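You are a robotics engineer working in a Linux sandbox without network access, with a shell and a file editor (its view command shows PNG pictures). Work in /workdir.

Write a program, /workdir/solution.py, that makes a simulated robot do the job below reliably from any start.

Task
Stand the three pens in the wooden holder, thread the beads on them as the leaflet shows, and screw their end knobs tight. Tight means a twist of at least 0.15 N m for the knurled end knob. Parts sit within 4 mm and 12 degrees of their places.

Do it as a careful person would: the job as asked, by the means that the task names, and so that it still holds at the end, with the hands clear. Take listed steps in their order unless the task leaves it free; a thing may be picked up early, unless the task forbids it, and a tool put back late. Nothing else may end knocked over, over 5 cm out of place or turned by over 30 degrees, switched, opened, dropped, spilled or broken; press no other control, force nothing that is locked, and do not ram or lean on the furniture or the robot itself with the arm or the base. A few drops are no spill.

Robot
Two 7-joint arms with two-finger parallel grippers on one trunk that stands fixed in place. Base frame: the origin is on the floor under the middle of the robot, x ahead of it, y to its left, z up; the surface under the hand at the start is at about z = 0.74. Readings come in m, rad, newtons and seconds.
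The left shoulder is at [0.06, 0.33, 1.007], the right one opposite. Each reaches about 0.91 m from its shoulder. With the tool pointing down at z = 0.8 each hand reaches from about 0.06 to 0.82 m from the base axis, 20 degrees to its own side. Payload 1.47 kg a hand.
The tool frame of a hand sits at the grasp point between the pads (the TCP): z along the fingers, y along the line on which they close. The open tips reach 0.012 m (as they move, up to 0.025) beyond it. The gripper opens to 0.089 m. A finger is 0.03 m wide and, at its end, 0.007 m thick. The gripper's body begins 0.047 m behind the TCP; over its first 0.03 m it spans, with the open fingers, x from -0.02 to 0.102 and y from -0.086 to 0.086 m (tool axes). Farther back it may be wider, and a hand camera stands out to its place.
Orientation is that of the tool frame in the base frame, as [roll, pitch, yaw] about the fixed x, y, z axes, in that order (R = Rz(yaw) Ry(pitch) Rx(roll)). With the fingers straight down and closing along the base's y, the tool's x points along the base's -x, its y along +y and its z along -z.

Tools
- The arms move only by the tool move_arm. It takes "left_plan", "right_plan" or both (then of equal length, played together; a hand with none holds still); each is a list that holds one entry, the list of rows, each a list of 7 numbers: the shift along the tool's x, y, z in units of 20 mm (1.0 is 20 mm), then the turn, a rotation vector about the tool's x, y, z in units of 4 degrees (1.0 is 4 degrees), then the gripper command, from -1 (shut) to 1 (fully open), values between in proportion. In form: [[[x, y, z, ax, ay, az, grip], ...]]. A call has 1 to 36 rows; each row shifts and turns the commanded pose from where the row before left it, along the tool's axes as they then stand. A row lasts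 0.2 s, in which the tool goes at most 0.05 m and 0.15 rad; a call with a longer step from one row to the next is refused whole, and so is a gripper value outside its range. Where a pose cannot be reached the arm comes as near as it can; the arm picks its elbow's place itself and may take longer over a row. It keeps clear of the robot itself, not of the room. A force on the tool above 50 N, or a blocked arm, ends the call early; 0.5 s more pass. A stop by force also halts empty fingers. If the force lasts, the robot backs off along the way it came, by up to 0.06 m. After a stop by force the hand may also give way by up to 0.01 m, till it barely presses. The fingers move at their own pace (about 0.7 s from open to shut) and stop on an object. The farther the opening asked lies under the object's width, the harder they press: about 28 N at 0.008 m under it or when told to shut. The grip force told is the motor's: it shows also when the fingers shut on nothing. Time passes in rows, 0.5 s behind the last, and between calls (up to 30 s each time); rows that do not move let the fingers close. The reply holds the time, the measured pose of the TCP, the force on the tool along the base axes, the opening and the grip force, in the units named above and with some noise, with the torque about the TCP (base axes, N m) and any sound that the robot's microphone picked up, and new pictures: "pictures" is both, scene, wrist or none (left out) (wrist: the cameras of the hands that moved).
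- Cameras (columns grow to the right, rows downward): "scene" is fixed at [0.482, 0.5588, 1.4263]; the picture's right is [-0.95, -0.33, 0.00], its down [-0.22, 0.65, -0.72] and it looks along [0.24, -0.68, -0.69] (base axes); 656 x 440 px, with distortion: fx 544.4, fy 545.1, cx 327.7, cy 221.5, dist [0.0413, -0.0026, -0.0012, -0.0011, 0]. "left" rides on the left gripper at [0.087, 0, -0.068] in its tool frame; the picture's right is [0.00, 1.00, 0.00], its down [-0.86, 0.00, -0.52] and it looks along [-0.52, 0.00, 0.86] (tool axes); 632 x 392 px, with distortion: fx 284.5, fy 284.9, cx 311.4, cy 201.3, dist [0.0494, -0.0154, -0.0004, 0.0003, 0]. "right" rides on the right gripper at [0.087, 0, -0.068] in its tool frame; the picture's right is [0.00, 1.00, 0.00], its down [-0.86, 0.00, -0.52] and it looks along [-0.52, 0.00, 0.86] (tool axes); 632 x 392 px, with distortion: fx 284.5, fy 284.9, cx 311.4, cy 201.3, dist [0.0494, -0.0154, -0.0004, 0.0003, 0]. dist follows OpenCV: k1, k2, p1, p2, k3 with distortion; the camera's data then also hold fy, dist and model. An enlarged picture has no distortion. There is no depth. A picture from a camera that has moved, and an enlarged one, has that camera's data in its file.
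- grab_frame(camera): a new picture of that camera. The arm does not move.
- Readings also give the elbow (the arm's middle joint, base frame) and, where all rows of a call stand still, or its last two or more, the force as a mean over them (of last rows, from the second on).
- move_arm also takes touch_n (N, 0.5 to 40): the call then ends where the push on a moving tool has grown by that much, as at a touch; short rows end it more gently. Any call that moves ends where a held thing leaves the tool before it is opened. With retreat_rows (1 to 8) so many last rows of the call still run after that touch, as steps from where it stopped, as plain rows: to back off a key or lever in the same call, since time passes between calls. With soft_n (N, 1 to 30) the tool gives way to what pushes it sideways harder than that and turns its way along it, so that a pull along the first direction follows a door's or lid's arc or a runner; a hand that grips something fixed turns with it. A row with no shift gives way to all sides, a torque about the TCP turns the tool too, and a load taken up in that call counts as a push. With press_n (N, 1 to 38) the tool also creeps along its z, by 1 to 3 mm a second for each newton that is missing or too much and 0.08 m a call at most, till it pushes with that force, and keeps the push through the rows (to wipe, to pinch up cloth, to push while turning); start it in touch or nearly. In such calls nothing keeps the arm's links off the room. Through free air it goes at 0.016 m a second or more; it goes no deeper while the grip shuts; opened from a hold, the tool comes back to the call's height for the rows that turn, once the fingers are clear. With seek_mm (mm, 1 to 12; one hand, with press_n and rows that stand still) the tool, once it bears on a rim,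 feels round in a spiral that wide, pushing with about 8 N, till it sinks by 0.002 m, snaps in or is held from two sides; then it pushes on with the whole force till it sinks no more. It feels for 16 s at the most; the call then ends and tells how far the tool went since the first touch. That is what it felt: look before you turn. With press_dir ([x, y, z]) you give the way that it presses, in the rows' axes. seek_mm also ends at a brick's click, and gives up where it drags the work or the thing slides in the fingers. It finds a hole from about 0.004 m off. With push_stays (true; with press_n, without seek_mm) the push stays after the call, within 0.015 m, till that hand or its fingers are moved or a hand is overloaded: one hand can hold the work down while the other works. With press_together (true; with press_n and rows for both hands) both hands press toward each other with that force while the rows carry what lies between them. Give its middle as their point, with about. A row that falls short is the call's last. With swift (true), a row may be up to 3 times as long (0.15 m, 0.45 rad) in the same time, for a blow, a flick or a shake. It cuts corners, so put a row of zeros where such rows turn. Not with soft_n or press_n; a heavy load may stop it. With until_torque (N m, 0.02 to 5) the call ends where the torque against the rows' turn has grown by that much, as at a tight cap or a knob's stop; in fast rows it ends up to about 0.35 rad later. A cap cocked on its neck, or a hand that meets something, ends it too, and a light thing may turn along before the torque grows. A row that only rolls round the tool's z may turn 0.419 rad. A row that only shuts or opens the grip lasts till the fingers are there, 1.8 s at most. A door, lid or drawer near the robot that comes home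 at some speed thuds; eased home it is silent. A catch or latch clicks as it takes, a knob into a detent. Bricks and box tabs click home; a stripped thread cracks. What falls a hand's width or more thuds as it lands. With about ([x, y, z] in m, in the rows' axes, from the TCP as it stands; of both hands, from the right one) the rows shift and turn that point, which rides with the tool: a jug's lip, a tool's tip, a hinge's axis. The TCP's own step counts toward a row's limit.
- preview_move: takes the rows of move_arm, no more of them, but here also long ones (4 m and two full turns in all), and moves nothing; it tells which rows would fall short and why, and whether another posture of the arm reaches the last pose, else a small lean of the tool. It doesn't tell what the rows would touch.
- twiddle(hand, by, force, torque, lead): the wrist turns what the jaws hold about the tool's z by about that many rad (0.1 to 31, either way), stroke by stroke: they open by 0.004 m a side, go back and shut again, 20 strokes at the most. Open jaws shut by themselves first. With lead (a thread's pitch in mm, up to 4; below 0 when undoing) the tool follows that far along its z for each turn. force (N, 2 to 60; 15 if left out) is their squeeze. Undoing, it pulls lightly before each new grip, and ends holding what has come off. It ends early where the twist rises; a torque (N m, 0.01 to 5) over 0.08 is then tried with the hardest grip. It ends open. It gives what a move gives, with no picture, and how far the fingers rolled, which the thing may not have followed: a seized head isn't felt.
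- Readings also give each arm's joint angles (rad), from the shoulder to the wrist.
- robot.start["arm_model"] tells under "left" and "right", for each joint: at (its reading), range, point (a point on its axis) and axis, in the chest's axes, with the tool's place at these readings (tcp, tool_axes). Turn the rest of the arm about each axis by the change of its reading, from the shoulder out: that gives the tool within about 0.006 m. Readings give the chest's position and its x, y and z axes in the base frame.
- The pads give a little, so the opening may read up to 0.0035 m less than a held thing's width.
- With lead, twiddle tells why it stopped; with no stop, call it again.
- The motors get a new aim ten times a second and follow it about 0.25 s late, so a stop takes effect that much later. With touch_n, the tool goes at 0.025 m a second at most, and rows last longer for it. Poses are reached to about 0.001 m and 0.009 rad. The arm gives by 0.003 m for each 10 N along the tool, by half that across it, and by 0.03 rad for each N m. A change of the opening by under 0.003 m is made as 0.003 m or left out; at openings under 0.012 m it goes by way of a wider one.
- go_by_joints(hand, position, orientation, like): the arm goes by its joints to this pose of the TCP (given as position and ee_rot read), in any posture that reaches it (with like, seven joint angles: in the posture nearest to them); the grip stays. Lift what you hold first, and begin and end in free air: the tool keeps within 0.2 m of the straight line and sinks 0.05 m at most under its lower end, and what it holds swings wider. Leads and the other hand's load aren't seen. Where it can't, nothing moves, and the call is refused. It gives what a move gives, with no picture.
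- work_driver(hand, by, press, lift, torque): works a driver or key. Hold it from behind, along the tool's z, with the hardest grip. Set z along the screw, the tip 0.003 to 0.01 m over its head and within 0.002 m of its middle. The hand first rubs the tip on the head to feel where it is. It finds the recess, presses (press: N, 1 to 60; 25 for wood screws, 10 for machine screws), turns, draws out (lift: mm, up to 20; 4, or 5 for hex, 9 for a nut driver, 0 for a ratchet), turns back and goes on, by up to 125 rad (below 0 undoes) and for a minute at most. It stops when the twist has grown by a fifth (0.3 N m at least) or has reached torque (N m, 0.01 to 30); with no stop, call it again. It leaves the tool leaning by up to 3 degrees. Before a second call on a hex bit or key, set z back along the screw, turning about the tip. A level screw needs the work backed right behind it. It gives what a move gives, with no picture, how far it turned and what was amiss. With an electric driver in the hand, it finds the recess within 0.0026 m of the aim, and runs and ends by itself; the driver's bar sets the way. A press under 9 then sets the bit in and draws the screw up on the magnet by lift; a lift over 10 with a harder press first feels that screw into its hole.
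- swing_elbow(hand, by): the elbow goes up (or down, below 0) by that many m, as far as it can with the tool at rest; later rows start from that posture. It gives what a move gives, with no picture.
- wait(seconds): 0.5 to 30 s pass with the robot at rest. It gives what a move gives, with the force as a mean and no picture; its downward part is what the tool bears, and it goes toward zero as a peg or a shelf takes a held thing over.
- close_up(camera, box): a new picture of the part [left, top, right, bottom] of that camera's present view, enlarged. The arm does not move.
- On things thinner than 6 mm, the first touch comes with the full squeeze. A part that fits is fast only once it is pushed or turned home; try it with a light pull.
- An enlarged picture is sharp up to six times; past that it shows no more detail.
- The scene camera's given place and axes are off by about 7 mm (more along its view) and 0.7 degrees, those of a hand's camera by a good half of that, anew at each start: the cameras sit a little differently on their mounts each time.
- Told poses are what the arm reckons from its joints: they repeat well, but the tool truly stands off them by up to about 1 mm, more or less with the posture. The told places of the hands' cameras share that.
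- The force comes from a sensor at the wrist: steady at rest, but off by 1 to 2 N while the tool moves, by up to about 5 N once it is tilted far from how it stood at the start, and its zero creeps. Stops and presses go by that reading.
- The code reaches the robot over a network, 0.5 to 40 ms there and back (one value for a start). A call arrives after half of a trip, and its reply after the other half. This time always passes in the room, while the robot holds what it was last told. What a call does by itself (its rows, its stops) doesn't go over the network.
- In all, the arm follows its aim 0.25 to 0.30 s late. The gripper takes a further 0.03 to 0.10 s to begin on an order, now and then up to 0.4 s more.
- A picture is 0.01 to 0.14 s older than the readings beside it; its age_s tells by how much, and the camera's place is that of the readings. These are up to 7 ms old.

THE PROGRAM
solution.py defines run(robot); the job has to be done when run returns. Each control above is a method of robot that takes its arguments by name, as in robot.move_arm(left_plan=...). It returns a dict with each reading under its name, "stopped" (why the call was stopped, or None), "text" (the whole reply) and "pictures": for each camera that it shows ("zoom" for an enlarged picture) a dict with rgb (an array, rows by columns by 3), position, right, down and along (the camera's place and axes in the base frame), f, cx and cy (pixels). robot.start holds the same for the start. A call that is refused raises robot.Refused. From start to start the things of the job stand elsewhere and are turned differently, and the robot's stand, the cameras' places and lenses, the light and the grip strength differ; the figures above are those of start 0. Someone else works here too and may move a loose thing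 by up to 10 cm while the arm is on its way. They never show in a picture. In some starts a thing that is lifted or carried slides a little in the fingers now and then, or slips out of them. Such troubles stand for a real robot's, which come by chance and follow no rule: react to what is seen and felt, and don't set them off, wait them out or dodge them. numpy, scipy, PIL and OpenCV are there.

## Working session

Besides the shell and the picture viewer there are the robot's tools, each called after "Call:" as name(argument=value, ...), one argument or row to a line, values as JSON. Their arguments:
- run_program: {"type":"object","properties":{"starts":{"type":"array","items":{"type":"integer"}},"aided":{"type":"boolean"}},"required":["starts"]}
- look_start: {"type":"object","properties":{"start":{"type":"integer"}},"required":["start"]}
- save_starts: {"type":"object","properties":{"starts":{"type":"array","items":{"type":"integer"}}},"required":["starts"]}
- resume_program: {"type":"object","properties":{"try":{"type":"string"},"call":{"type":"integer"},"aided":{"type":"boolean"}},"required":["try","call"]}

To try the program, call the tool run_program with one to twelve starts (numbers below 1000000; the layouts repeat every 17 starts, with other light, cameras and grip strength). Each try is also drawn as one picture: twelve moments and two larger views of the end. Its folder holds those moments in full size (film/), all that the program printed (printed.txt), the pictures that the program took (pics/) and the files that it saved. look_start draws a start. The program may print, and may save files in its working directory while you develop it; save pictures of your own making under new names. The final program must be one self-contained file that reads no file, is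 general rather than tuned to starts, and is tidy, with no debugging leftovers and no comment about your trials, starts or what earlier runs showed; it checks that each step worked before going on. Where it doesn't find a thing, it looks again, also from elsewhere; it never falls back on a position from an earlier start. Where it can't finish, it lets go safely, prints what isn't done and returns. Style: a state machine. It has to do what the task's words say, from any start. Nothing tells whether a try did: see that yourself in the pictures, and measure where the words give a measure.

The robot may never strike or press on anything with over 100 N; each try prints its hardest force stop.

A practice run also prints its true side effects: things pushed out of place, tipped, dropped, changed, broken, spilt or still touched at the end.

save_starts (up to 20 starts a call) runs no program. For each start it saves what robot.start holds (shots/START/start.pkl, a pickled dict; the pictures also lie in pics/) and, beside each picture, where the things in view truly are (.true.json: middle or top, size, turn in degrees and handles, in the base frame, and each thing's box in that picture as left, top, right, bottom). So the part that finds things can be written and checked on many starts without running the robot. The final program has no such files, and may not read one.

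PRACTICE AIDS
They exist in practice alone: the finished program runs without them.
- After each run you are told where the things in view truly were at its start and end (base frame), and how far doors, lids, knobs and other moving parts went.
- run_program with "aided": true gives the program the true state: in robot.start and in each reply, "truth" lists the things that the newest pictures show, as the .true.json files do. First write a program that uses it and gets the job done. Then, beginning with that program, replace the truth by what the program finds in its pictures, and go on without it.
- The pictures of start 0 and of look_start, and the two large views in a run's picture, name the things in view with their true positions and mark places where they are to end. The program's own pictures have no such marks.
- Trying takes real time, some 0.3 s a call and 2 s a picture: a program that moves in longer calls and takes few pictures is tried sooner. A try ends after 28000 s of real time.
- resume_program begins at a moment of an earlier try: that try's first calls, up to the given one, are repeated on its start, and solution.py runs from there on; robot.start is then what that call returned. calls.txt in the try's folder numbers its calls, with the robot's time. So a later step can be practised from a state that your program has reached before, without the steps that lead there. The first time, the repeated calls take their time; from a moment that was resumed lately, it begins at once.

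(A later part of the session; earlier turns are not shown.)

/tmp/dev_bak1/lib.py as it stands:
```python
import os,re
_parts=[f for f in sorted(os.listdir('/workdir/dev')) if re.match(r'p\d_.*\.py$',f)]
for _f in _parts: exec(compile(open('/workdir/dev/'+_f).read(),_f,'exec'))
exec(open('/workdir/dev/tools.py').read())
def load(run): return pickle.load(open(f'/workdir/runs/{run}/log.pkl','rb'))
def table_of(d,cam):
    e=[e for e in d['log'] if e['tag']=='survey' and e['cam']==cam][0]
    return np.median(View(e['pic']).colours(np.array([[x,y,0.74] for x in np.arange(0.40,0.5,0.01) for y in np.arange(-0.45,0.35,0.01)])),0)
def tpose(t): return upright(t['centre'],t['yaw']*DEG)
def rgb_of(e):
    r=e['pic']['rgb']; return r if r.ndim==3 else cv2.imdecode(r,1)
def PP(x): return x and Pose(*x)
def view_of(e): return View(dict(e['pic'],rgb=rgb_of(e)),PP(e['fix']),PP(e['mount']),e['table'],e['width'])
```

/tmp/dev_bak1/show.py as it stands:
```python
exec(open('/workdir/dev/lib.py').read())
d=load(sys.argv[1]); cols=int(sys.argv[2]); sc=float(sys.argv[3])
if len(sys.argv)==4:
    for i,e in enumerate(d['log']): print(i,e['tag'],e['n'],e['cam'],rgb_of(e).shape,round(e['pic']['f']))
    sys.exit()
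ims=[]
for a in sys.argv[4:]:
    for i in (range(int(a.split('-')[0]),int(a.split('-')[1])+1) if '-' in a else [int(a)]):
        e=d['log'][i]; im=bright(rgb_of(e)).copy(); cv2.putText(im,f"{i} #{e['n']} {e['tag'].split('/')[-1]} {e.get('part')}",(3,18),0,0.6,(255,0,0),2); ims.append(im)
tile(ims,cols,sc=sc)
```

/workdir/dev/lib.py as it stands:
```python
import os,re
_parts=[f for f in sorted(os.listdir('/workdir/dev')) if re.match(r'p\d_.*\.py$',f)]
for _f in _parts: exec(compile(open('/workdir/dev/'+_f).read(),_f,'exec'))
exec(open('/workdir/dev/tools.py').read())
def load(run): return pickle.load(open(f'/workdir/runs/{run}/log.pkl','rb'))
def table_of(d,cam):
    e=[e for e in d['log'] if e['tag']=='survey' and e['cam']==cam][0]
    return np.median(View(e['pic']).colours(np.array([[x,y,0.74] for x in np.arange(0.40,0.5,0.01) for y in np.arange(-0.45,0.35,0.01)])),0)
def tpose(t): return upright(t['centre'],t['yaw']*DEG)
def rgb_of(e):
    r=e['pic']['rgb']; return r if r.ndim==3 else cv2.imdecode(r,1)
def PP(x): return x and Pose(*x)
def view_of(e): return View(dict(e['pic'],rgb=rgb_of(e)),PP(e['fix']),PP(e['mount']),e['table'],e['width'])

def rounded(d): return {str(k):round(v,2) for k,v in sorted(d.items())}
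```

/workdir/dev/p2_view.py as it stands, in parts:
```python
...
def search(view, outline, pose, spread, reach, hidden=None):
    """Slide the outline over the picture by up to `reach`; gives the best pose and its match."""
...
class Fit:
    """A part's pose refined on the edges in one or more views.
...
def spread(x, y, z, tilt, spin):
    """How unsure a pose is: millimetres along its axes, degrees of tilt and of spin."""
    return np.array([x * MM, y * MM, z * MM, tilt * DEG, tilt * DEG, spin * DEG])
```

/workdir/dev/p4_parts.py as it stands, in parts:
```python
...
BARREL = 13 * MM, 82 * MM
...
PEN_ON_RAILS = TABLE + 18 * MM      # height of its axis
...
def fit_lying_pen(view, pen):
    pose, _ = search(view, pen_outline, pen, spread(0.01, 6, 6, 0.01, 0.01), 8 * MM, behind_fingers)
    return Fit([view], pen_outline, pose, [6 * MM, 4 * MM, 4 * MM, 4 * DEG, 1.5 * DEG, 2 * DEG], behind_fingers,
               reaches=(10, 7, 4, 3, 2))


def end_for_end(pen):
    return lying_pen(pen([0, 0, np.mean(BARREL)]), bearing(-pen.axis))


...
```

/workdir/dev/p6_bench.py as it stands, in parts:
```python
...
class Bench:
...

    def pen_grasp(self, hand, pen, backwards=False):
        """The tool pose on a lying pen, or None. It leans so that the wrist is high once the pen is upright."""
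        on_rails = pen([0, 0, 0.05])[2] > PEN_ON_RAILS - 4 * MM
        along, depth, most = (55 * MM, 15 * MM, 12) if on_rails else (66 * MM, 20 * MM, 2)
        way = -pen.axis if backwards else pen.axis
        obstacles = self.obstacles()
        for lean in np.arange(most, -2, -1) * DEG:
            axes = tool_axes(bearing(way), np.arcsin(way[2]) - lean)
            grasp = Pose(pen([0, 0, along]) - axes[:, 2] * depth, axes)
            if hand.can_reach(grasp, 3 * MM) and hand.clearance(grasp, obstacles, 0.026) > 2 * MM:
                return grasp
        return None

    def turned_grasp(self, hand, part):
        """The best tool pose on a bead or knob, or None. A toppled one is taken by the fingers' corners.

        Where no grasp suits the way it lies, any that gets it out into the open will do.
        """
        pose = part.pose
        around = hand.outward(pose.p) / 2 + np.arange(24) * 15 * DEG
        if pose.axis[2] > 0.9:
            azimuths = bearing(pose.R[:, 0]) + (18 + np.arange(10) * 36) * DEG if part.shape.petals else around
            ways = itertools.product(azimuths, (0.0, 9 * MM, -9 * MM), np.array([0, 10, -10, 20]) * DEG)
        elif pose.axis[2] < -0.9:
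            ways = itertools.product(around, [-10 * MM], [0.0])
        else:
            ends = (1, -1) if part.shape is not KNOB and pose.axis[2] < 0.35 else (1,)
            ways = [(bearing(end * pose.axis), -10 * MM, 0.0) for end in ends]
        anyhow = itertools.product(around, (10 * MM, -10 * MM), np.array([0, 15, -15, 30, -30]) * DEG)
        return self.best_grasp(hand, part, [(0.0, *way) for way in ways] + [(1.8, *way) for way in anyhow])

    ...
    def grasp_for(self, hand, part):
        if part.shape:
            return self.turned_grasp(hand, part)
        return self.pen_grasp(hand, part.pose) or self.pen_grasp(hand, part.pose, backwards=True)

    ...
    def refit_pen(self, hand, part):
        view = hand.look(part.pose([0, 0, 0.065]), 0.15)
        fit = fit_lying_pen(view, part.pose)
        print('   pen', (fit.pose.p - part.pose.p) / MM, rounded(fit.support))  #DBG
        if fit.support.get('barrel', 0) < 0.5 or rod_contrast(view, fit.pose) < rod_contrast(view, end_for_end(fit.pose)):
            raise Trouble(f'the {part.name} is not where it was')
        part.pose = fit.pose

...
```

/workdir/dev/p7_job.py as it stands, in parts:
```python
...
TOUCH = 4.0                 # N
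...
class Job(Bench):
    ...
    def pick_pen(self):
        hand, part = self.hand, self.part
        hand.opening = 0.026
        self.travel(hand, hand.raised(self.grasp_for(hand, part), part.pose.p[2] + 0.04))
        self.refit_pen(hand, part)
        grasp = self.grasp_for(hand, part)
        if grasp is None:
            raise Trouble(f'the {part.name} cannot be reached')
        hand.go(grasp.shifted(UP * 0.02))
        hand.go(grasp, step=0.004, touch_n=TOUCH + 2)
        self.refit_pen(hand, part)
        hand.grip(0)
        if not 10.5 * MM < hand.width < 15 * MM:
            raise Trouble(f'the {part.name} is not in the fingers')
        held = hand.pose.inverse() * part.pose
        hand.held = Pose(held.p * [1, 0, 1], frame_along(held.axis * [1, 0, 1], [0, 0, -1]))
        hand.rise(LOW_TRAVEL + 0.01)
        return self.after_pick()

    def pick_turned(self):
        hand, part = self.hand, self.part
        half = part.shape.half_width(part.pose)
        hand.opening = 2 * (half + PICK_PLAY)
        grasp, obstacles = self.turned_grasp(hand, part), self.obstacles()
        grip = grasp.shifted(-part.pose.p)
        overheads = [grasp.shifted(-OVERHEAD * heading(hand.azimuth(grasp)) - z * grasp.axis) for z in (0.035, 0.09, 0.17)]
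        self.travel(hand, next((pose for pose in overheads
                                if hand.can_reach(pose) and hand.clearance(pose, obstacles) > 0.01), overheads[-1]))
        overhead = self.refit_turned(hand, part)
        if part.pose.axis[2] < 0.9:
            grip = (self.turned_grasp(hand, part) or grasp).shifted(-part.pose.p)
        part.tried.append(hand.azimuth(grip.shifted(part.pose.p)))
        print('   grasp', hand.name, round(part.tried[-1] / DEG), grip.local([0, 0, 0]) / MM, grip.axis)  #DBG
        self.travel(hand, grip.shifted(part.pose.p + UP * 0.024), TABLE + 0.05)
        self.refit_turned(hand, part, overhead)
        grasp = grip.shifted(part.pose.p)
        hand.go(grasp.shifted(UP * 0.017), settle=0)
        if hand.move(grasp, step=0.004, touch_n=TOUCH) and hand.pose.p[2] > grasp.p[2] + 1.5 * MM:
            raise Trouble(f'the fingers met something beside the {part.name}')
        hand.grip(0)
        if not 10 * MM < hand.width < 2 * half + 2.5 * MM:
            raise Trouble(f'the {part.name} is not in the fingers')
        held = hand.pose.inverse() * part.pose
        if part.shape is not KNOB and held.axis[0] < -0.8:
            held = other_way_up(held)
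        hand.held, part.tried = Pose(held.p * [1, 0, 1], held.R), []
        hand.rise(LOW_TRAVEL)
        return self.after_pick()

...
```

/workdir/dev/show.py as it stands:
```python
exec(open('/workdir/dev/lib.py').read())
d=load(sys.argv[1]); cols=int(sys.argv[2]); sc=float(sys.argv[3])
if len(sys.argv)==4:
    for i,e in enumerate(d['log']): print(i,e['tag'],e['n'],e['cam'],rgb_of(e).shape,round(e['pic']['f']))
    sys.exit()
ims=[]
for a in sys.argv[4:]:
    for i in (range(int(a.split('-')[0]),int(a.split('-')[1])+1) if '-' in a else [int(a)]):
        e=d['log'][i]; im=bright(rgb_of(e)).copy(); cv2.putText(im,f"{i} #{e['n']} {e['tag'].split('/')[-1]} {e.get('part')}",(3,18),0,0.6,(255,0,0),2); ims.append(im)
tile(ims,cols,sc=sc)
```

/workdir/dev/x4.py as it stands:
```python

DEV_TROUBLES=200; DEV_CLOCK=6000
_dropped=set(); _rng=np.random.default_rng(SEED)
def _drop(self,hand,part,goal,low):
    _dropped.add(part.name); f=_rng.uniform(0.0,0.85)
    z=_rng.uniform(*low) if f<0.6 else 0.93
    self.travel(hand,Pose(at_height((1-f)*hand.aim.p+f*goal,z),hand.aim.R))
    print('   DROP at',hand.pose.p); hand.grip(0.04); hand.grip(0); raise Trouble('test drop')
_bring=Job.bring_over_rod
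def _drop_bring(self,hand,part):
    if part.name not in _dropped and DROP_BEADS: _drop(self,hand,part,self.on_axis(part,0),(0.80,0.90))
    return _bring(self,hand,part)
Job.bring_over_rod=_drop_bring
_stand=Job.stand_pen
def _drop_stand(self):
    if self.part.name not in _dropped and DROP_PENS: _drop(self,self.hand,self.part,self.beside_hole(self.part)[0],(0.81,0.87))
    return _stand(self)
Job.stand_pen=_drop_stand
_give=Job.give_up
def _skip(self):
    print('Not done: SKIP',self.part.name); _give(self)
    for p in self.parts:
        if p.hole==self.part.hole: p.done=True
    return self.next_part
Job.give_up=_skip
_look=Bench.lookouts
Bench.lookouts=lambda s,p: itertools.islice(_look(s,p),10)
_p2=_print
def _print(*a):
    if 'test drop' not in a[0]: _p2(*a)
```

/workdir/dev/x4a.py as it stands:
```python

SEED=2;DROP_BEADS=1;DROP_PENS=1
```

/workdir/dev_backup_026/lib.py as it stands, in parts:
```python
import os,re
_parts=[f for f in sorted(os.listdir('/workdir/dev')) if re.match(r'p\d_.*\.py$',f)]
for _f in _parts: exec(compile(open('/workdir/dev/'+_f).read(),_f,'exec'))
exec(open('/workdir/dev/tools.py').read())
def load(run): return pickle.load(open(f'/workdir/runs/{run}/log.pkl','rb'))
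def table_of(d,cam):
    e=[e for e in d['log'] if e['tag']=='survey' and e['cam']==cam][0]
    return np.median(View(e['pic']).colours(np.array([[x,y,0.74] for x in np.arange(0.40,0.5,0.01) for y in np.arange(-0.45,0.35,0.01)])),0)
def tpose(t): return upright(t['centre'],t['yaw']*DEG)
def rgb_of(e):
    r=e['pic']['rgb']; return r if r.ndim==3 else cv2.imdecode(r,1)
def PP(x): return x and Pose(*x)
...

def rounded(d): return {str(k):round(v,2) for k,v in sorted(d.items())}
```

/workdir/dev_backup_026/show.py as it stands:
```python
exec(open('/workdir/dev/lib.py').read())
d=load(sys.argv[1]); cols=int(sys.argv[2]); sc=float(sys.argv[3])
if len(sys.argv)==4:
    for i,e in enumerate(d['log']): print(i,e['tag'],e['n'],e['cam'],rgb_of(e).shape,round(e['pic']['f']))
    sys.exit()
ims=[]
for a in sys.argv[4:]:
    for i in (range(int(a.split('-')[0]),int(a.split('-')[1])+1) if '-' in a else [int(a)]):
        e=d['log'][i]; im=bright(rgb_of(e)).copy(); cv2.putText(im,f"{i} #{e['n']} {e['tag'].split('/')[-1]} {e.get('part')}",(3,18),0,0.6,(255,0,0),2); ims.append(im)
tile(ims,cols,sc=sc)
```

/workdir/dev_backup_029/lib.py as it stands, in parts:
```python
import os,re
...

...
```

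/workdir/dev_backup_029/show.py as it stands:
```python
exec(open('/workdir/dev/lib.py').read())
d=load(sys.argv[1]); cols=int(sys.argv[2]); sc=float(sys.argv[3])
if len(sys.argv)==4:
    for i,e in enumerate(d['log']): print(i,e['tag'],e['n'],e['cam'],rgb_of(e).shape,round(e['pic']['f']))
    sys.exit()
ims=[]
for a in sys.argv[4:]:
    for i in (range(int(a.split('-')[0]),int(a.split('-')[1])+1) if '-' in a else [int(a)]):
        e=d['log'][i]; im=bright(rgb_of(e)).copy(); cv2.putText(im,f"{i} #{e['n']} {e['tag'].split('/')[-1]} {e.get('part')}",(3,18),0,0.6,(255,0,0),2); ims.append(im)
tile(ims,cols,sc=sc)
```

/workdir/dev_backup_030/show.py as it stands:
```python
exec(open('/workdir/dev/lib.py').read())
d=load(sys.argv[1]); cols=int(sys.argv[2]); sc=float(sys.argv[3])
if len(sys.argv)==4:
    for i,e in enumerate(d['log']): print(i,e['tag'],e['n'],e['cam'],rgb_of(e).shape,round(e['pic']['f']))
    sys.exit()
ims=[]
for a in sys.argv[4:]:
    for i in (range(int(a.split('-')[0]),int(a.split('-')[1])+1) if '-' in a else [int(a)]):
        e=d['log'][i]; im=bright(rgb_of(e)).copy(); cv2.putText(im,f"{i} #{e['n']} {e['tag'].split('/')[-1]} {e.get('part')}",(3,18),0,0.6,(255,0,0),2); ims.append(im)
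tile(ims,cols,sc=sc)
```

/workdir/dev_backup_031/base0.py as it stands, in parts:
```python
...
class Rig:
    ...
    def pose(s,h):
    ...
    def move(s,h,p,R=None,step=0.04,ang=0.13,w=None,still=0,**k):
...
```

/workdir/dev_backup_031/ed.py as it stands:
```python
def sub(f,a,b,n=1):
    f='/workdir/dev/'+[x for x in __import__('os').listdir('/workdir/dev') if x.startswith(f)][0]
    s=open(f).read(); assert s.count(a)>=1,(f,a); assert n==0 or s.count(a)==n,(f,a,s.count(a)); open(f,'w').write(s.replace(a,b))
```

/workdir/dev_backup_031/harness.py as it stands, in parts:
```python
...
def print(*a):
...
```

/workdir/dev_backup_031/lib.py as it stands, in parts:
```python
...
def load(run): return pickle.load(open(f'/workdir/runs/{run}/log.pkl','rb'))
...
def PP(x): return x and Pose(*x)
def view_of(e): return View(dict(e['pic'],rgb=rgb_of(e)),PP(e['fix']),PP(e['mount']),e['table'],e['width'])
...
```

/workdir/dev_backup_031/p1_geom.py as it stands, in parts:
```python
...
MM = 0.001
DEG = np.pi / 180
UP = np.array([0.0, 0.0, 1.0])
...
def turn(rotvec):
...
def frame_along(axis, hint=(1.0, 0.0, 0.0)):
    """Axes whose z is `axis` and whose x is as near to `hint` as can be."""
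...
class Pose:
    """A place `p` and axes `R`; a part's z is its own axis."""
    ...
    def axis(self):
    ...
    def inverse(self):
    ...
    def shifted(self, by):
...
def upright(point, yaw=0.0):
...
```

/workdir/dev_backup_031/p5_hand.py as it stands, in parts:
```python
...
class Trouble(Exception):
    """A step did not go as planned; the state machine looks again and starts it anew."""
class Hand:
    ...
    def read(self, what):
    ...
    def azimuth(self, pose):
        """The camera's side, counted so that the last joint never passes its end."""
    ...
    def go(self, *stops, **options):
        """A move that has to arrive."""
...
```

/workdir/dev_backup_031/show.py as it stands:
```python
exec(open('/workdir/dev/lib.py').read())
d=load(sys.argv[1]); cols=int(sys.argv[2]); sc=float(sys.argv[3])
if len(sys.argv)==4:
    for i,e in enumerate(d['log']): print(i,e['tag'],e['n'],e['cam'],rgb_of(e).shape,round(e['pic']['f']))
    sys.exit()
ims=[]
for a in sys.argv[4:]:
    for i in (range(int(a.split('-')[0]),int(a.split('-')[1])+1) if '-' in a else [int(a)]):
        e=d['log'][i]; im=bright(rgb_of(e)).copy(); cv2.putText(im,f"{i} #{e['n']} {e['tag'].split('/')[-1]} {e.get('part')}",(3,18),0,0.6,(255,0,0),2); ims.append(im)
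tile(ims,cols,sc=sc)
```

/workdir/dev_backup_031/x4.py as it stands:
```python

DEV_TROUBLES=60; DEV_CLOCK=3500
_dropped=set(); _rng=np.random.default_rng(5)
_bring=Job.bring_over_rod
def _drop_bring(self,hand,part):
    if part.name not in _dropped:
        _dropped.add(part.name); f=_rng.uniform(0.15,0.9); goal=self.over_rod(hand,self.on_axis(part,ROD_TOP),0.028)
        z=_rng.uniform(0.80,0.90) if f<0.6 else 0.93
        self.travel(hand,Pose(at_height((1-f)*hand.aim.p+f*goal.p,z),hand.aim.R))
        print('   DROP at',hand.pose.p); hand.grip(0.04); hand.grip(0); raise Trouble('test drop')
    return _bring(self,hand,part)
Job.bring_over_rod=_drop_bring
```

```bash
cd /workdir && awk '/^== 65 /{f=1} /^== 345 /{f=0} f' runs/035_start28/dbg.txt | grep -E '^==|DROP|grasp|part |pen |Trouble|seated|standing' | grep -v -E 'recover|test drop' | cut -c1-150 | head -90; python dev/show.py 035_start28 3 0.6 | awk '($3>85 && $3<135) || ($3>195 && $3<215) || ($3>300 && $3<345)|| ($3>535 && $3<560)' | cut -d' ' -f1-3 | tr '\n' ';'
```

```text
== 65 pick_pen purple pen t=105
   pen [ 0.516 -0.429  0.969] {'barrel': 0.97, 'collar': 0.67, 'cone': 0.64, 'end': 0.75, 'rod': 0.98}
   pen [-0.362 -0.05   0.811] {'barrel': 0.93, 'collar': 0.77, 'cone': 0.56, 'end': 0.66, 'rod': 0.97}
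== 72 stand_pen purple pen t=114
   DROP at [0.564 0.302 0.828]
== 78 find_part purple pen t=121
== 81 pick_pen purple pen t=123
   pen [-2.854 -3.562  4.426] {'barrel': 0.69, 'collar': 0.45, 'cone': 0.35, 'end': 0.69, 'rod': 0.46}
Trouble: left arm: stopped in row 4 (left hand): the force on the tool changed by as much as was asked; the commanded pose now lies on the row's line,
== 87 find_part purple pen t=131
== 90 pick_pen purple pen t=134
   pen [-12.608  -9.401  -7.197] {'barrel': 0.61, 'collar': 0.27, 'cone': 0.35, 'end': 0.51, 'rod': 0.69}
Trouble: left arm: stopped in row 2 (left hand): the force on the tool changed by as much as was asked; the commanded pose now lies on the row's line,
== 98 find_part purple pen t=147
== 101 pick_pen purple pen t=149
   pen [-11.675  -9.161  -6.761] {'barrel': 0.62, 'collar': 0.31, 'cone': 0.41, 'end': 0.46, 'rod': 0.66}
Trouble: left arm: stopped in row 3 (left hand): the force on the tool changed by as much as was asked; the commanded pose now lies on the row's line,
== 109 find_part purple pen t=162
== 112 pick_pen purple pen t=164
   pen [ 0.601 -3.269  2.137] {'barrel': 0.49, 'collar': 0.29, 'cone': 0.3, 'end': 0.38, 'rod': 0.47}
Trouble: the purple pen is not where it was.
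== 118 find_part purple pen t=174
== 121 pick_pen purple pen t=176
   pen [ 0.965  0.367 -3.887] {'barrel': 0.72, 'collar': 0.57, 'cone': 0.55, 'end': 0.53, 'rod': 0.6}
Trouble: left arm: stopped in row 6 (left hand): the force on the tool changed by as much as was asked; the commanded pose now lies on the row's line,
== 129 find_part purple pen t=190
== 132 pick_pen purple pen t=192
   pen [-0.802  0.279 -3.287] {'barrel': 0.74, 'collar': 0.47, 'cone': 0.42, 'end': 0.53, 'rod': 0.6}
Trouble: left arm: stopped in row 6 (left hand): the force on the tool changed by as much as was asked; the commanded pose now lies on the row's line,
== 140 find_part purple pen t=206
== 143 pick_pen purple pen t=208
   pen [-3.916 -6.279 -6.898] {'barrel': 0.63, 'collar': 0.32, 'cone': 0.17, 'end': 0.34, 'rod': 0.63}
Trouble: left arm: stopped in row 2 (left hand): the force on the tool changed by as much as was asked; the commanded pose now lies on the row's line,
== 151 find_part purple pen t=221
== 154 pick_pen purple pen t=224
   pen [-1.568  0.058 -0.491] {'barrel': 0.7, 'collar': 0.29, 'cone': 0.23, 'end': 0.44, 'rod': 0.5}
Trouble: left arm: stopped in row 5 (left hand): the force on the tool changed by as much as was asked; the commanded pose now lies on the row's line,
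== 162 find_part purple pen t=237
== 165 pick_pen purple pen t=239
   pen [-10.674  -8.609  -5.382] {'barrel': 0.62, 'collar': 0.34, 'cone': 0.37, 'end': 0.54, 'rod': 0.6}
Trouble: left arm: stopped in row 3 (left hand): the force on the tool changed by as much as was asked; the commanded pose now lies on the row's line,
== 169 give_up purple pen t=244
== 171 find_part teal pen t=246
== 174 pick_pen teal pen t=249
   pen [0.361 0.569 0.594] {'barrel': 0.98, 'collar': 0.66, 'cone': 0.73, 'end': 0.74, 'rod': 0.92}
   pen [-0.409 -0.391  0.503] {'barrel': 0.94, 'collar': 0.88, 'cone': 0.76, 'end': 0.6, 'rod': 0.9}
== 181 stand_pen teal pen t=257
   DROP at [0.522 0.161 0.93 ]
== 187 find_part teal pen t=265
== 190 pick_pen teal pen t=267
   pen [2.101 1.896 6.648] {'barrel': 0.79, 'collar': 0.4, 'cone': 0.37, 'end': 0.74, 'rod': 0.65}
   pen [0.851 3.696 1.858] {'barrel': 0.91, 'collar': 0.47, 'cone': 0.9, 'end': 0.31, 'rod': 0.8}
== 197 stand_pen teal pen t=277
   held pen [-7.415  0.214  1.907] [ 0.027 -1.434  0.051] {'barrel': 0.44, 'collar': 0.79, 'cone': 0.21, 'end': 0.55, 'rod': 0.86} 0.0136
   held pen [ 3.039 -0.06  -0.433] [-0.049 -2.654 -0.224] {'barrel': 0.41, 'collar': 0.8, 'cone': 0.07, 'end': 0.54, 'rod': 0.82} 0.0136
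   seated stopped in row 5 (le 14 -84 [ 0.583 -0.158 31.495] [1.9, 2.0, 1.6]
Trouble: the teal pen does not go into its hole.
== 212 stand_pen teal pen t=296
   held pen [ 5.154 -0.462  0.881] [-0.234 -2.779  0.09 ] {'barrel': 0.59, 'collar': 0.76, 'cone': 0.85, 'end': 0.76, 'rod': 0.86} 0.0136
   held pen [0.696 0.243 0.799] [ 0.098  0.262 -0.08 ] {'barrel': 0.76, 'collar': 0.82, 'cone': 0.54, 'end': 0.82, 'rod': 0.82} 0.0136
   seated stopped in row 9 (le 14 -84 [ 0.467 -0.552 19.794] [1.9, 2.1, 0.9]
   standing [-0.352 -0.465 -1.073] {'barrel': 0.99, 'collar': 0.87, 'end': 0.41, 'rod': 0.8} [-0.415 -0.418 21.172] {'barrel': 0.57, 'collar': 0.13, '
   standing [ 0.017 -0.331 -0.018] {'barrel': 0.95, 'collar': 0.95, 'end': 0.3, 'rod': 0.93} [-0.113 -0.315 22.255] {'barrel': 0.7, 'collar': 0.26, 'e
== 235 find_part pink pen t=323
== 238 pick_pen pink pen t=328
   pen [ 0.732 -0.231  0.304] {'barrel': 0.99, 'collar': 0.86, 'cone': 0.54, 'end': 0.68, 'rod': 0.9}
   pen [-0.19   0.004  0.301] {'barrel': 0.96, 'collar': 0.93, 'cone': 0.62, 'end': 0.55, 'rod': 0.95}
== 245 stand_pen pink pen t=336
   DROP at [0.584 0.274 0.846]
== 251 find_part pink pen t=343
== 254 pick_pen pink pen t=345
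   pen [ 0.183 -0.171  0.334] {'barrel': 0.99, 'collar': 0.72, 'cone': 0.56, 'end': 0.76, 'rod': 0.79}
   pen [-0.203 -0.26   0.6  ] {'barrel': 0.96, 'collar': 0.86, 'cone': 0.37, 'end': 0.62, 'rod': 0.85}
== 261 stand_pen pink pen t=354
   held pen [ 0.328  0.086 -1.062] [-0.099 -0.755  0.108] {'barrel': 0.74, 'collar': 0.82, 'cone': 0.52, 'end': 0.6, 'rod': 0.79} 0.0136
   held pen [-0.181 -0.016 -0.073] [-0.023  0.123  0.183] {'barrel': 0.78, 'collar': 0.83, 'cone': 0.73, 'end': 0.68, 'rod': 0.84} 0.0136
   seated stopped in row 9 (le 1 -104 [ 0.169 -0.212 19.31 ] [1.8, 1.1, 1.7]
   standing [-1.205  0.465 -0.595] {'barrel': 0.98, 'collar': 0.83, 'end': 0.79, 'rod': 0.78} [-2.813  0.723 19.041] {'barrel': 0.66, 'collar': 0.3, '
   standing [-0.071  0.456 -0.952] {'barrel': 0.99, 'collar': 0.93, 'end': 0.49, 'rod': 0.89} [ 0.16   0.182 22.616] {'barrel': 0.69, 'collar': 0.18, 
== 283 find_part white round bead t=382
== 289 pick_turned white round bead t=388
   part [-0.541  0.562 -0.563] [ 563.224 -149.361  753.443] [ 0.003 -0.002  1.   ] 0.85
   grasp right -35 [ 0.     0.    18.485] [ 0.  0. -1.]
   part [ 0.535 -0.424 -0.294] [ 563.759 -149.785  753.149] [0.001 0.    1.   ] 0.84
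== 297 thread_bead white round bead t=398
   DROP at [ 0.503 -0.034  0.93 ]
== 303 find_part white round bead t=405
== 306 pick_turned white round bead t=408
   part [-0.15  -0.036 -0.226] [482.08  -72.021 754.623] [ 0.303 -0.667  0.68 ] 0.92
   grasp right -66 [-10.   0.  18.] [ 0.  0. -1.]
27 find_part/see_pen 89;28 find_part/see_pen 90;29 pick_pen/refit_pen 92;30 find_part/see_pen 100;31 find_part/see_pen 101;32 pick_pen/refit_pen 103;33 find_part/see_pen 111;34 find_part/see_pen 112;35 pick_pen/refit_pen 114;36 find_part/see_pen 120;37 find_part/see_pen 121;38 pick_pen/refit_pen 123;39 find_part/see_pen 131;40 find_part/see_pen 132;41 pick_pen/refit_pen 134;59 _drop_stand/stand_pen/track_holder 200;60 _drop_stand/stand_pen/measure_pen 202;61 _drop_stand/stand_pen/measure_pen 204;62 _drop_stand/stand_pen 205;90 find_part/see_turned/candidates 305;91 find_part/see_turned 306;92 pick_turned/refit_turned 308;93 pick_turned/refit_turned 310;94 find_part/see_turned/candidates 316;95 find_part/see_turned 317;96 pick_turned/refit_turned 319;97 pick_turned/refit_turned 321;98 find_part/see_turned/candidates 329;99 find_part/see_turned 330;100 pick_turned/refit_turned 332;101 pick_turned/refit_turned 334;102 find_part/see_turned/candidates 342;103 find_part/see_turned 343;163 find_part/see_turned/candidates 540;164 find_part/see_turned 541;165 pick_turned/refit_turned 543;166 pick_turned/refit_turned 545;167 find_part/see_turned/candidates 551;168 find_part/see_turned 552;169 pick_turned/refit_turned 554;170 pick_turned/refit_turned 556;
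```

```bash
cd /workdir && python dev/show.py 035_start28 3 0.75 28 29 41 91 93 97 101 166 170; awk '/^== 306 /{f=1} /^== 414 /{f=0} f' runs/035_start28/dbg.txt | grep grasp; awk '/^== 541 /{f=1} /^== 580 /{f=0} f' runs/035_start28/dbg.txt | grep -E 'grasp|part '
```

```text
   grasp right -66 [-10.   0.  18.] [ 0.  0. -1.]
   grasp right 16 [-10.  -0.  18.] [ 0.  0. -1.]
   grasp right -29 [10. -0. 18.] [ 0.  0. -1.]
   grasp right 46 [10.  0. 18.] [ 0.  0. -1.]
   grasp right 16 [-10.   0.  18.] [ 0.  0. -1.]
   grasp right -66 [-10.   0.  18.] [ 0.  0. -1.]
   grasp right 76 [-10.  -0.  18.] [ 0.  0. -1.]
   grasp right -29 [10.  0. 18.] [ 0.  0. -1.]
   grasp right 46 [10. -0. 18.] [ 0.  0. -1.]
   part [-0.217  0.255 -0.24 ] [519.112  -4.721 751.01 ] [ 0.693 -0.676  0.251] 0.9
   grasp right -44 [-10.  -0.  18.] [ 0.  0. -1.]
   part [ 0.726 -0.544 -0.391] [519.839  -5.265 750.62 ] [ 0.692 -0.675  0.256] 0.89
== 549 find_part blue round bead t=763
   part [-0.691 -0.141 -0.252] [518.999  -4.896 750.974] [-0.694  0.675 -0.252] 0.89
   grasp right -72 [-10.  -0.  18.] [ 0.  0. -1.]
   part [ 0.43  -0.711 -0.421] [519.428  -5.608 750.554] [ 0.69  -0.676  0.257] 0.89
== 562 find_part blue round bead t=788
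   part [ 0.077 -0.324 -0.128] [519.386  -4.961 750.941] [ 0.684 -0.676  0.275] 0.9
   grasp right 3 [-10.  -0.  18.] [ 0.  0. -1.]
   part [ 0.264  0.156 -0.597] [519.65   -4.805 750.344] [ 0.693 -0.675  0.254] 0.88
```

View /workdir/v/a.png

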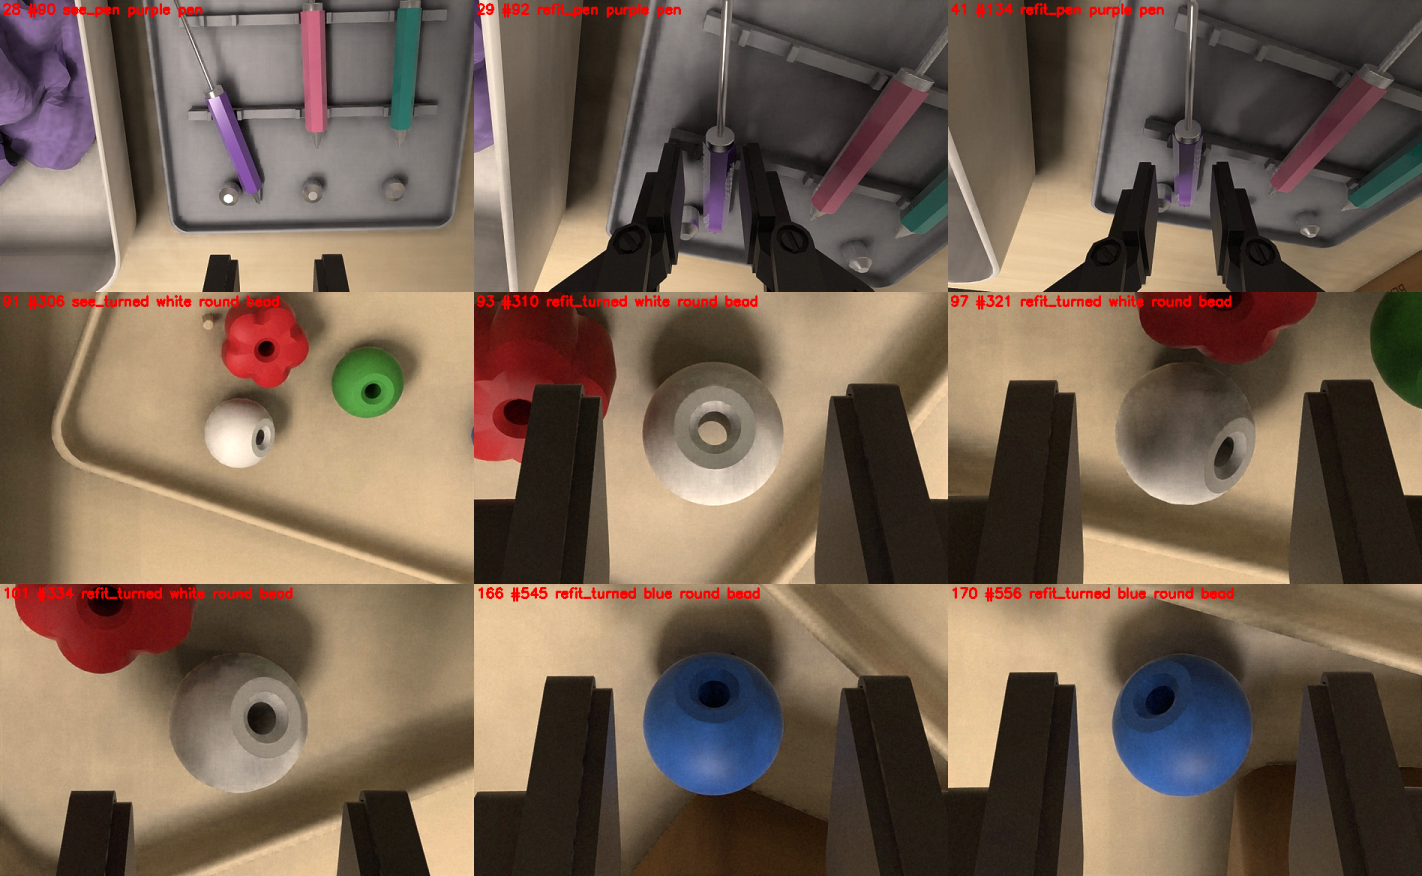

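```bash
cd /workdir && cat > dev/t32.py <<'E'
exec(open('/workdir/dev/lib.py').read())
def fit_slanted_pen(views, pen):
    middle = Pose([0, 0, np.mean(BARREL)])
    starts = [pen * middle * Pose([0, 0, 0], turn([0, tilt * DEG, 0])) * middle.inverse() for tilt in (-12, -6, 0, 6, 12)]
    def one(start):
        for view in views:
            start, _ = search(view, pen_outline, start, spread(6, 6, 6, 0.01, 0.01), 8 * MM, behind_fingers)
        return Fit(views, pen_outline, start, spread(6, 4, 4, 4, 5), behind_fingers, reaches=(10, 10, 7, 4, 3, 2))
    return [one(s) for s in starts]
d=load('035_start28'); L=d['log']; ims=[]
for i,e in enumerate(L):
    if e['tag'].endswith('refit_pen') and L[i-1]['tag'].endswith('see_pen'):
        v0,v=view_of(L[i-1]),view_of(e); f=fit_lying_pen(v,PP(e['pose'])); fs=fit_slanted_pen([v0,v],PP(e['pose'])); b=max(fs,key=lambda f:f.share)
        print(i,e['part'],round(f.share,2),f.pose([0,0,0.05]),f.pose.axis,'|',np.round([x.share for x in fs],2),b.pose([0,0,0.05]),b.pose.axis)
E
python dev/t32.py
```

```text
22 purple pen 0.84 [0.592 0.355 0.758] [ 1.     0.019 -0.007] | [0.49 0.88 0.88 0.87 0.57] [0.592 0.355 0.758] [1.    0.019 0.003]
26 purple pen 0.59 [0.542 0.348 0.745] [ 0.949  0.315 -0.015] | [0.44 0.57 0.58 0.56 0.82] [0.548 0.349 0.756] [0.94  0.301 0.161]
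29 purple pen 0.53 [0.533 0.341 0.735] [0.948 0.317 0.021] | [0.36 0.55 0.45 0.61 0.39] [0.548 0.349 0.754] [0.946 0.299 0.124]
32 purple pen 0.52 [0.531 0.338 0.736] [0.947 0.32  0.027] | [0.6  0.36 0.41 0.81 0.44] [0.546 0.346 0.757] [0.939 0.305 0.162]
35 purple pen 0.46 [0.54  0.338 0.755] [ 0.94  0.34 -0.02] | [0.42 0.55 0.56 0.76 0.82] [0.538 0.34  0.756] [0.936 0.312 0.161]
38 purple pen 0.47 [0.541 0.338 0.756] [ 0.94   0.34  -0.014] | [0.43 0.5  0.63 0.84 0.84] [0.538 0.34  0.756] [0.936 0.312 0.163]
41 purple pen 0.61 [0.539 0.341 0.753] [0.944 0.327 0.032] | [0.41 0.49 0.65 0.85 0.85] [0.538 0.34  0.756] [0.936 0.313 0.163]
44 purple pen 0.48 [0.532 0.335 0.736] [0.944 0.329 0.033] | [0.43 0.37 0.52 0.6  0.43] [0.538 0.34  0.754] [0.944 0.313 0.108]
47 purple pen 0.52 [0.541 0.341 0.756] [ 0.945  0.328 -0.007] | [0.5  0.54 0.66 0.86 0.86] [0.538 0.34  0.756] [0.936 0.312 0.16 ]
50 purple pen 0.54 [0.524 0.332 0.736] [0.944 0.33  0.017] | [0.39 0.39 0.46 0.66 0.45] [0.54  0.34  0.754] [0.945 0.312 0.095]
53 teal pen 0.85 [0.58  0.229 0.758] [ 0.999  0.033 -0.004] | [0.55 0.68 0.83 0.67 0.82] [0.579 0.229 0.758] [ 0.999  0.032 -0.002]
57 teal pen 0.77 [0.513 0.164 0.758] [-0.08  -0.995 -0.066] | [0.91 0.75 0.63 0.52 0.59] [0.513 0.162 0.755] [-0.083 -0.981 -0.174]
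72 pink pen 0.85 [0.578 0.284 0.759] [0.997 0.072 0.006] | [0.71 0.85 0.85 0.85 0.68] [0.577 0.284 0.757] [ 0.997  0.071 -0.017]
76 pink pen 0.85 [0.572 0.262 0.758] [0.996 0.088 0.006] | [0.63 0.83 0.83 0.74 0.68] [0.572 0.262 0.757] [ 0.996  0.089 -0.013]
```

```bash
cd /workdir && cat > /tmp/e.py <<'E'
exec(open('dev/ed.py').read())
sub('p4','''def end_for_end(pen):''','''def fit_slanted_pen(views, pen):
    """The best fit, in pictures from two places, of a pen that may lie with one end up."""
    middle, fits = Pose([0, 0, np.mean(BARREL)]), []
    for slant in np.arange(-12, 13, 6) * DEG:
        pose = pen * middle * Pose([0, 0, 0], turn([0, slant, 0])) * middle.inverse()
        for view in views:
            pose, _ = search(view, pen_outline, pose, spread(6, 6, 6, 0.01, 0.01), 8 * MM, behind_fingers)
        fits.append(Fit(views, pen_outline, pose, spread(6, 4, 4, 4, 5), behind_fingers, reaches=(10, 10, 7, 4, 3, 2)))
    return max(fits, key=lambda fit: fit.share)


def end_for_end(pen):''')
sub('p6','''        fit = fit_lying_pen(view, part.pose)
        print('   pen',''','''        fit = fit_lying_pen(view, part.pose)
        if fit.share < 0.8:
            fit = max(fit, fit_slanted_pen([part.view, view], part.pose), key=lambda fit: fit.share)
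        print('   pen', round(fit.share, 2), fit.pose.axis,''')
sub('p6','''    def pen_grasp(self, hand, pen, backwards=False):
        """The tool pose on a lying pen, or None. It leans so that the wrist is high once the pen is upright."""
        on_rails = pen([0, 0, 0.05])[2] > PEN_ON_RAILS - 4 * MM
''','''    def pen_grasp(self, hand, part, backwards=False):
        """The tool pose on a lying pen, or None. It leans so that the wrist is high once the pen is upright."""
        pen = part.pose
        on_rails = pen([0, 0, 0.05])[2] > PEN_ON_RAILS - 4 * MM and abs(pen.axis[2]) < 0.08 and len(part.tried) % 2 == 0
''')
sub('p6','return self.pen_grasp(hand, part.pose) or self.pen_grasp(hand, part.pose, backwards=True)','return self.pen_grasp(hand, part) or self.pen_grasp(hand, part, backwards=True)')
sub('p7','''        hand.go(grasp.shifted(UP * 0.02))
        hand.go(grasp, step=0.004, touch_n=TOUCH + 2)
''','''        hand.go(grasp.shifted(UP * 0.02))
        if hand.move(grasp, step=0.004, touch_n=TOUCH + 2) and hand.pose.p[2] > grasp.p[2] + 2 * MM:
            part.tried.append(hand.azimuth(grasp))
            raise Trouble(f'the fingers met something beside the {part.name}')
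''')
sub('p7','''        hand.held = Pose(held.p * [1, 0, 1], frame_along(held.axis * [1, 0, 1], [0, 0, -1]))
''','''        hand.held, part.tried = Pose(held.p * [1, 0, 1], frame_along(held.axis * [1, 0, 1], [0, 0, -1])), []
''')
sub('p7','''        if hand.move(grasp, step=0.004, touch_n=TOUCH) and hand.pose.p[2] > grasp.p[2] + 1.5 * MM:
            raise Trouble(f'the fingers met something beside the {part.name}')
''','''        short = hand.pose.p[2] - grasp.p[2] if hand.move(grasp, step=0.004, touch_n=TOUCH) else 0.0
        # A part that is hemmed in from all sides is at last taken by the fingertips and set down in the open.
        if short > (1.5 * MM if len(part.tried) < 3 else 9 * MM):
            raise Trouble(f'the fingers met something beside the {part.name}')
''')
sub('p7','''        hand.held, part.tried = Pose(held.p * [1, 0, 1], held.R), []
''','''        hand.held, hand.unsure, part.tried = Pose(held.p * [1, 0, 1], held.R), short > 1.5 * MM, []
''')
sub('p7','''        short = hand.pose.p[2] - grasp.p[2] if hand.move(grasp, step=0.004, touch_n=TOUCH) else 0.0
''','''        stopped = hand.move(grasp, step=0.004, touch_n=TOUCH)
        short = hand.pose.p[2] - grasp.p[2] if stopped else 0.0
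''')
sub('p6','around, (10 * MM, -10 * MM), np.array','around, (0.0, 10 * MM, -10 * MM), np.array')
E
python /tmp/e.py && sed -i "s/print('Not done: SKIP',self.part.name); _give(self)/print('Not done: SKIP',self.part.name); _skipped.append(self.part.name); _give(self)/; s/^_give=Job.give_up/_give=Job.give_up; _skipped=[]/; s/    if 'test drop' not in a\[0\]: _p2(\*a)/    if a[0].startswith('All three') and _skipped: _p2('test ended, skipped',_skipped)\n    elif 'test drop' not in a[0]: _p2(*a)/" dev/x4.py && python dev/build.py dev dev/x4a.py dev/x4.py
```

```text
2199 lines
```

Call:
run_program(
  starts=[28],
  aided=true,
)

```text
start 28: the program ran to its end; ended at 1308 s after 948 calls; force stops 0; side effects: none; picture: runs/036_start28/film.png
truly, at the start (base frame, m): wooden pen holder middle [0.635, 0.086, 0.761], turned -175.0 degrees; pink bead pen middle [0.613, 0.3, 0.758], turned 1.0 degrees; white round bead middle [0.563, -0.15, 0.752], turned -93.0 degrees; red flower bead middle [0.507, -0.055, 0.752], turned -93.0 degrees; yellow round bead middle [0.621, -0.198, 0.752], turned -93.0 degrees; teal bead pen middle [0.614, 0.244, 0.758], turned 1.0 degrees; orange round bead middle [0.501, -0.193, 0.752], turned -93.0 degrees; white flower bead middle [0.625, -0.107, 0.752], turned -93.0 degrees; blue round bead middle [0.567, -0.058, 0.752], turned -93.0 degrees; purple bead pen middle [0.612, 0.356, 0.758], turned 1.0 degrees; green round bead middle [0.505, -0.101, 0.752], turned -93.0 degrees; yellow flower bead middle [0.561, -0.196, 0.752], turned -93.0 degrees; pink round bead middle [0.627, -0.06, 0.752], turned -93.0 degrees; knurled end knob middle [0.51, 0.354, 0.752], turned 91.0 degrees; knurled end knob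 middle [0.511, 0.298, 0.752], turned 91.0 degrees; knurled end knob middle [0.512, 0.242, 0.752], turned 91.0 degrees
truly, at the end (base frame, m): wooden pen holder middle [0.416, 0.019, 0.761], turned -164.0 degrees; pink bead pen middle [0.471, 0.035, 0.816], turned 76.0 degrees; white round bead middle [0.471, 0.036, 0.84], turned -91.0 degrees; red flower bead middle [0.472, 0.036, 0.856], turned 70.0 degrees; yellow round bead middle [0.38, -0.199, 0.749], turned -76.0 degrees; teal bead pen middle [0.533, 0.168, 0.746], turned -180.0 degrees; orange round bead middle [0.504, -0.19, 0.752], turned -93.0 degrees; white flower bead middle [0.63, -0.105, 0.752], turned -94.0 degrees; blue round bead middle [0.572, -0.055, 0.752], turned -93.0 degrees; purple bead pen middle [0.362, 0.003, 0.816], turned 15.0 degrees; green round bead middle [0.362, 0.003, 0.84], turned -120.0 degrees; yellow flower bead middle [0.362, 0.002, 0.856], turned -51.0 degrees; pink round bead middle [0.362, 0.002, 0.872], turned 173.0 degrees; knurled end knob middle [0.37, 0.059, 0.747], turned -10.0 degrees; knurled end knob middle [0.362, 0.002, 0.888], turned -147.0 degrees; folded pink t-shirt middle [0.578, -0.381, 0.771], turned -89.0 degrees
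Trouble: the fingers met something beside the purple pen. [81 pick_pen purple pen t=124]
Trouble: the fingers met something beside the teal pen. [138 pick_pen teal pen t=195]
Trouble: the fingers met something beside the teal pen. [147 pick_pen teal pen t=206]
Trouble: the fingers met something beside the teal pen. [161 pick_pen teal pen t=224]
Trouble: the fingers met something beside the teal pen. [172 pick_pen teal pen t=241]
Trouble: the fingers met something beside the teal pen. [183 pick_pen teal pen t=257]
Trouble: the fingers met something beside the teal pen. [194 pick_pen teal pen t=273]
Trouble: the fingers met something beside the teal pen. [205 pick_pen teal pen t=289]
Trouble: the fingers met something beside the teal pen. [216 pick_pen teal pen t=307]
Trouble: the fingers met something beside the teal pen. [227 pick_pen teal pen t=323]
Not done: SKIP teal pen [231 give_up teal pen t=329]
Trouble: the fingers met something beside the white round bead. [302 pick_turned white round bead t=411]
Trouble: the fingers met something beside the white round bead. [313 pick_turned white round bead t=431]
Trouble: the fingers met something beside the yellow round bead. [607 pick_turned yellow round bead t=839]
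Trouble: the fingers met something beside the yellow round bead. [621 pick_turned yellow round bead t=856]
Trouble: the fingers met something beside the yellow round bead. [637 pick_turned yellow round bead t=877]
Trouble: the fingers met something beside the yellow round bead. [653 pick_turned yellow round bead t=899]
Trouble: the fingers met something beside the yellow round bead. [669 pick_turned yellow round bead t=918]
Trouble: the fingers met something beside the yellow round bead. [685 pick_turned yellow round bead t=936]
Trouble: the fingers met something beside the yellow round bead. [701 pick_turned yellow round bead t=956]
Trouble: the yellow round bead has tipped in the fingers. [743 thread_bead yellow round bead t=1017]
Not done: SKIP yellow round bead [747 give_up yellow round bead t=1020]
Trouble: the fingers met something beside the pink round bead. [773 pick_turned pink round bead t=1055]
Trouble: the fingers met something beside the pink round bead. [784 pick_turned pink round bead t=1069]
test ended, skipped ['teal pen', 'yellow round bead']
```

```bash
cd /workdir && awk '/^== 607 /{f=1} /^== 747 /{f=0} f' runs/036_start28/dbg.txt | grep -E '^== .* (lay|thread)|grasp|held' | cut -c1-130; I=$(python dev/show.py 036_start28 3 0.6 | awk '($3>137 && $3<152 && $2~/see_pen|refit/) || ($3>606 && $3<625 && $2~/refit/) {printf "%s ",$1}'); echo $I; python dev/show.py 036_start28 3 0.7 $I
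```

```text
   grasp right 85 [-10.  -0.  18.] [ 0.  0. -1.]
   grasp right -37 [ 9. -0. 18.] [ 0.  0. -1.]
   grasp right -67 [ 0.  0. 18.] [ 0.  0. -1.]
   grasp right 23 [-9. -0. 18.] [ 0.  0. -1.]
   grasp right 53 [-9.  0. 18.] [ 0.  0. -1.]
   grasp right -7 [ 0.  0. 18.] [ 0.  0. -1.]
   grasp right 82 [-10.  -0.  18.] [ 0.  0. -1.]
   grasp right -37 [10.  0. 18.] [ 0.  0. -1.]
== 725 lay_down yellow round bead t=990
   grasp right -14 [ 0.  0. 18.] [ 0.  0. -1.]
== 743 thread_bead yellow round bead t=1017
   held [ 0.21   0.068 17.519] [-0.446  0.    17.978] [-0.221 -0.498 -0.839] 0.58 0.0183
43 44 45 46 47 183 184 189
```

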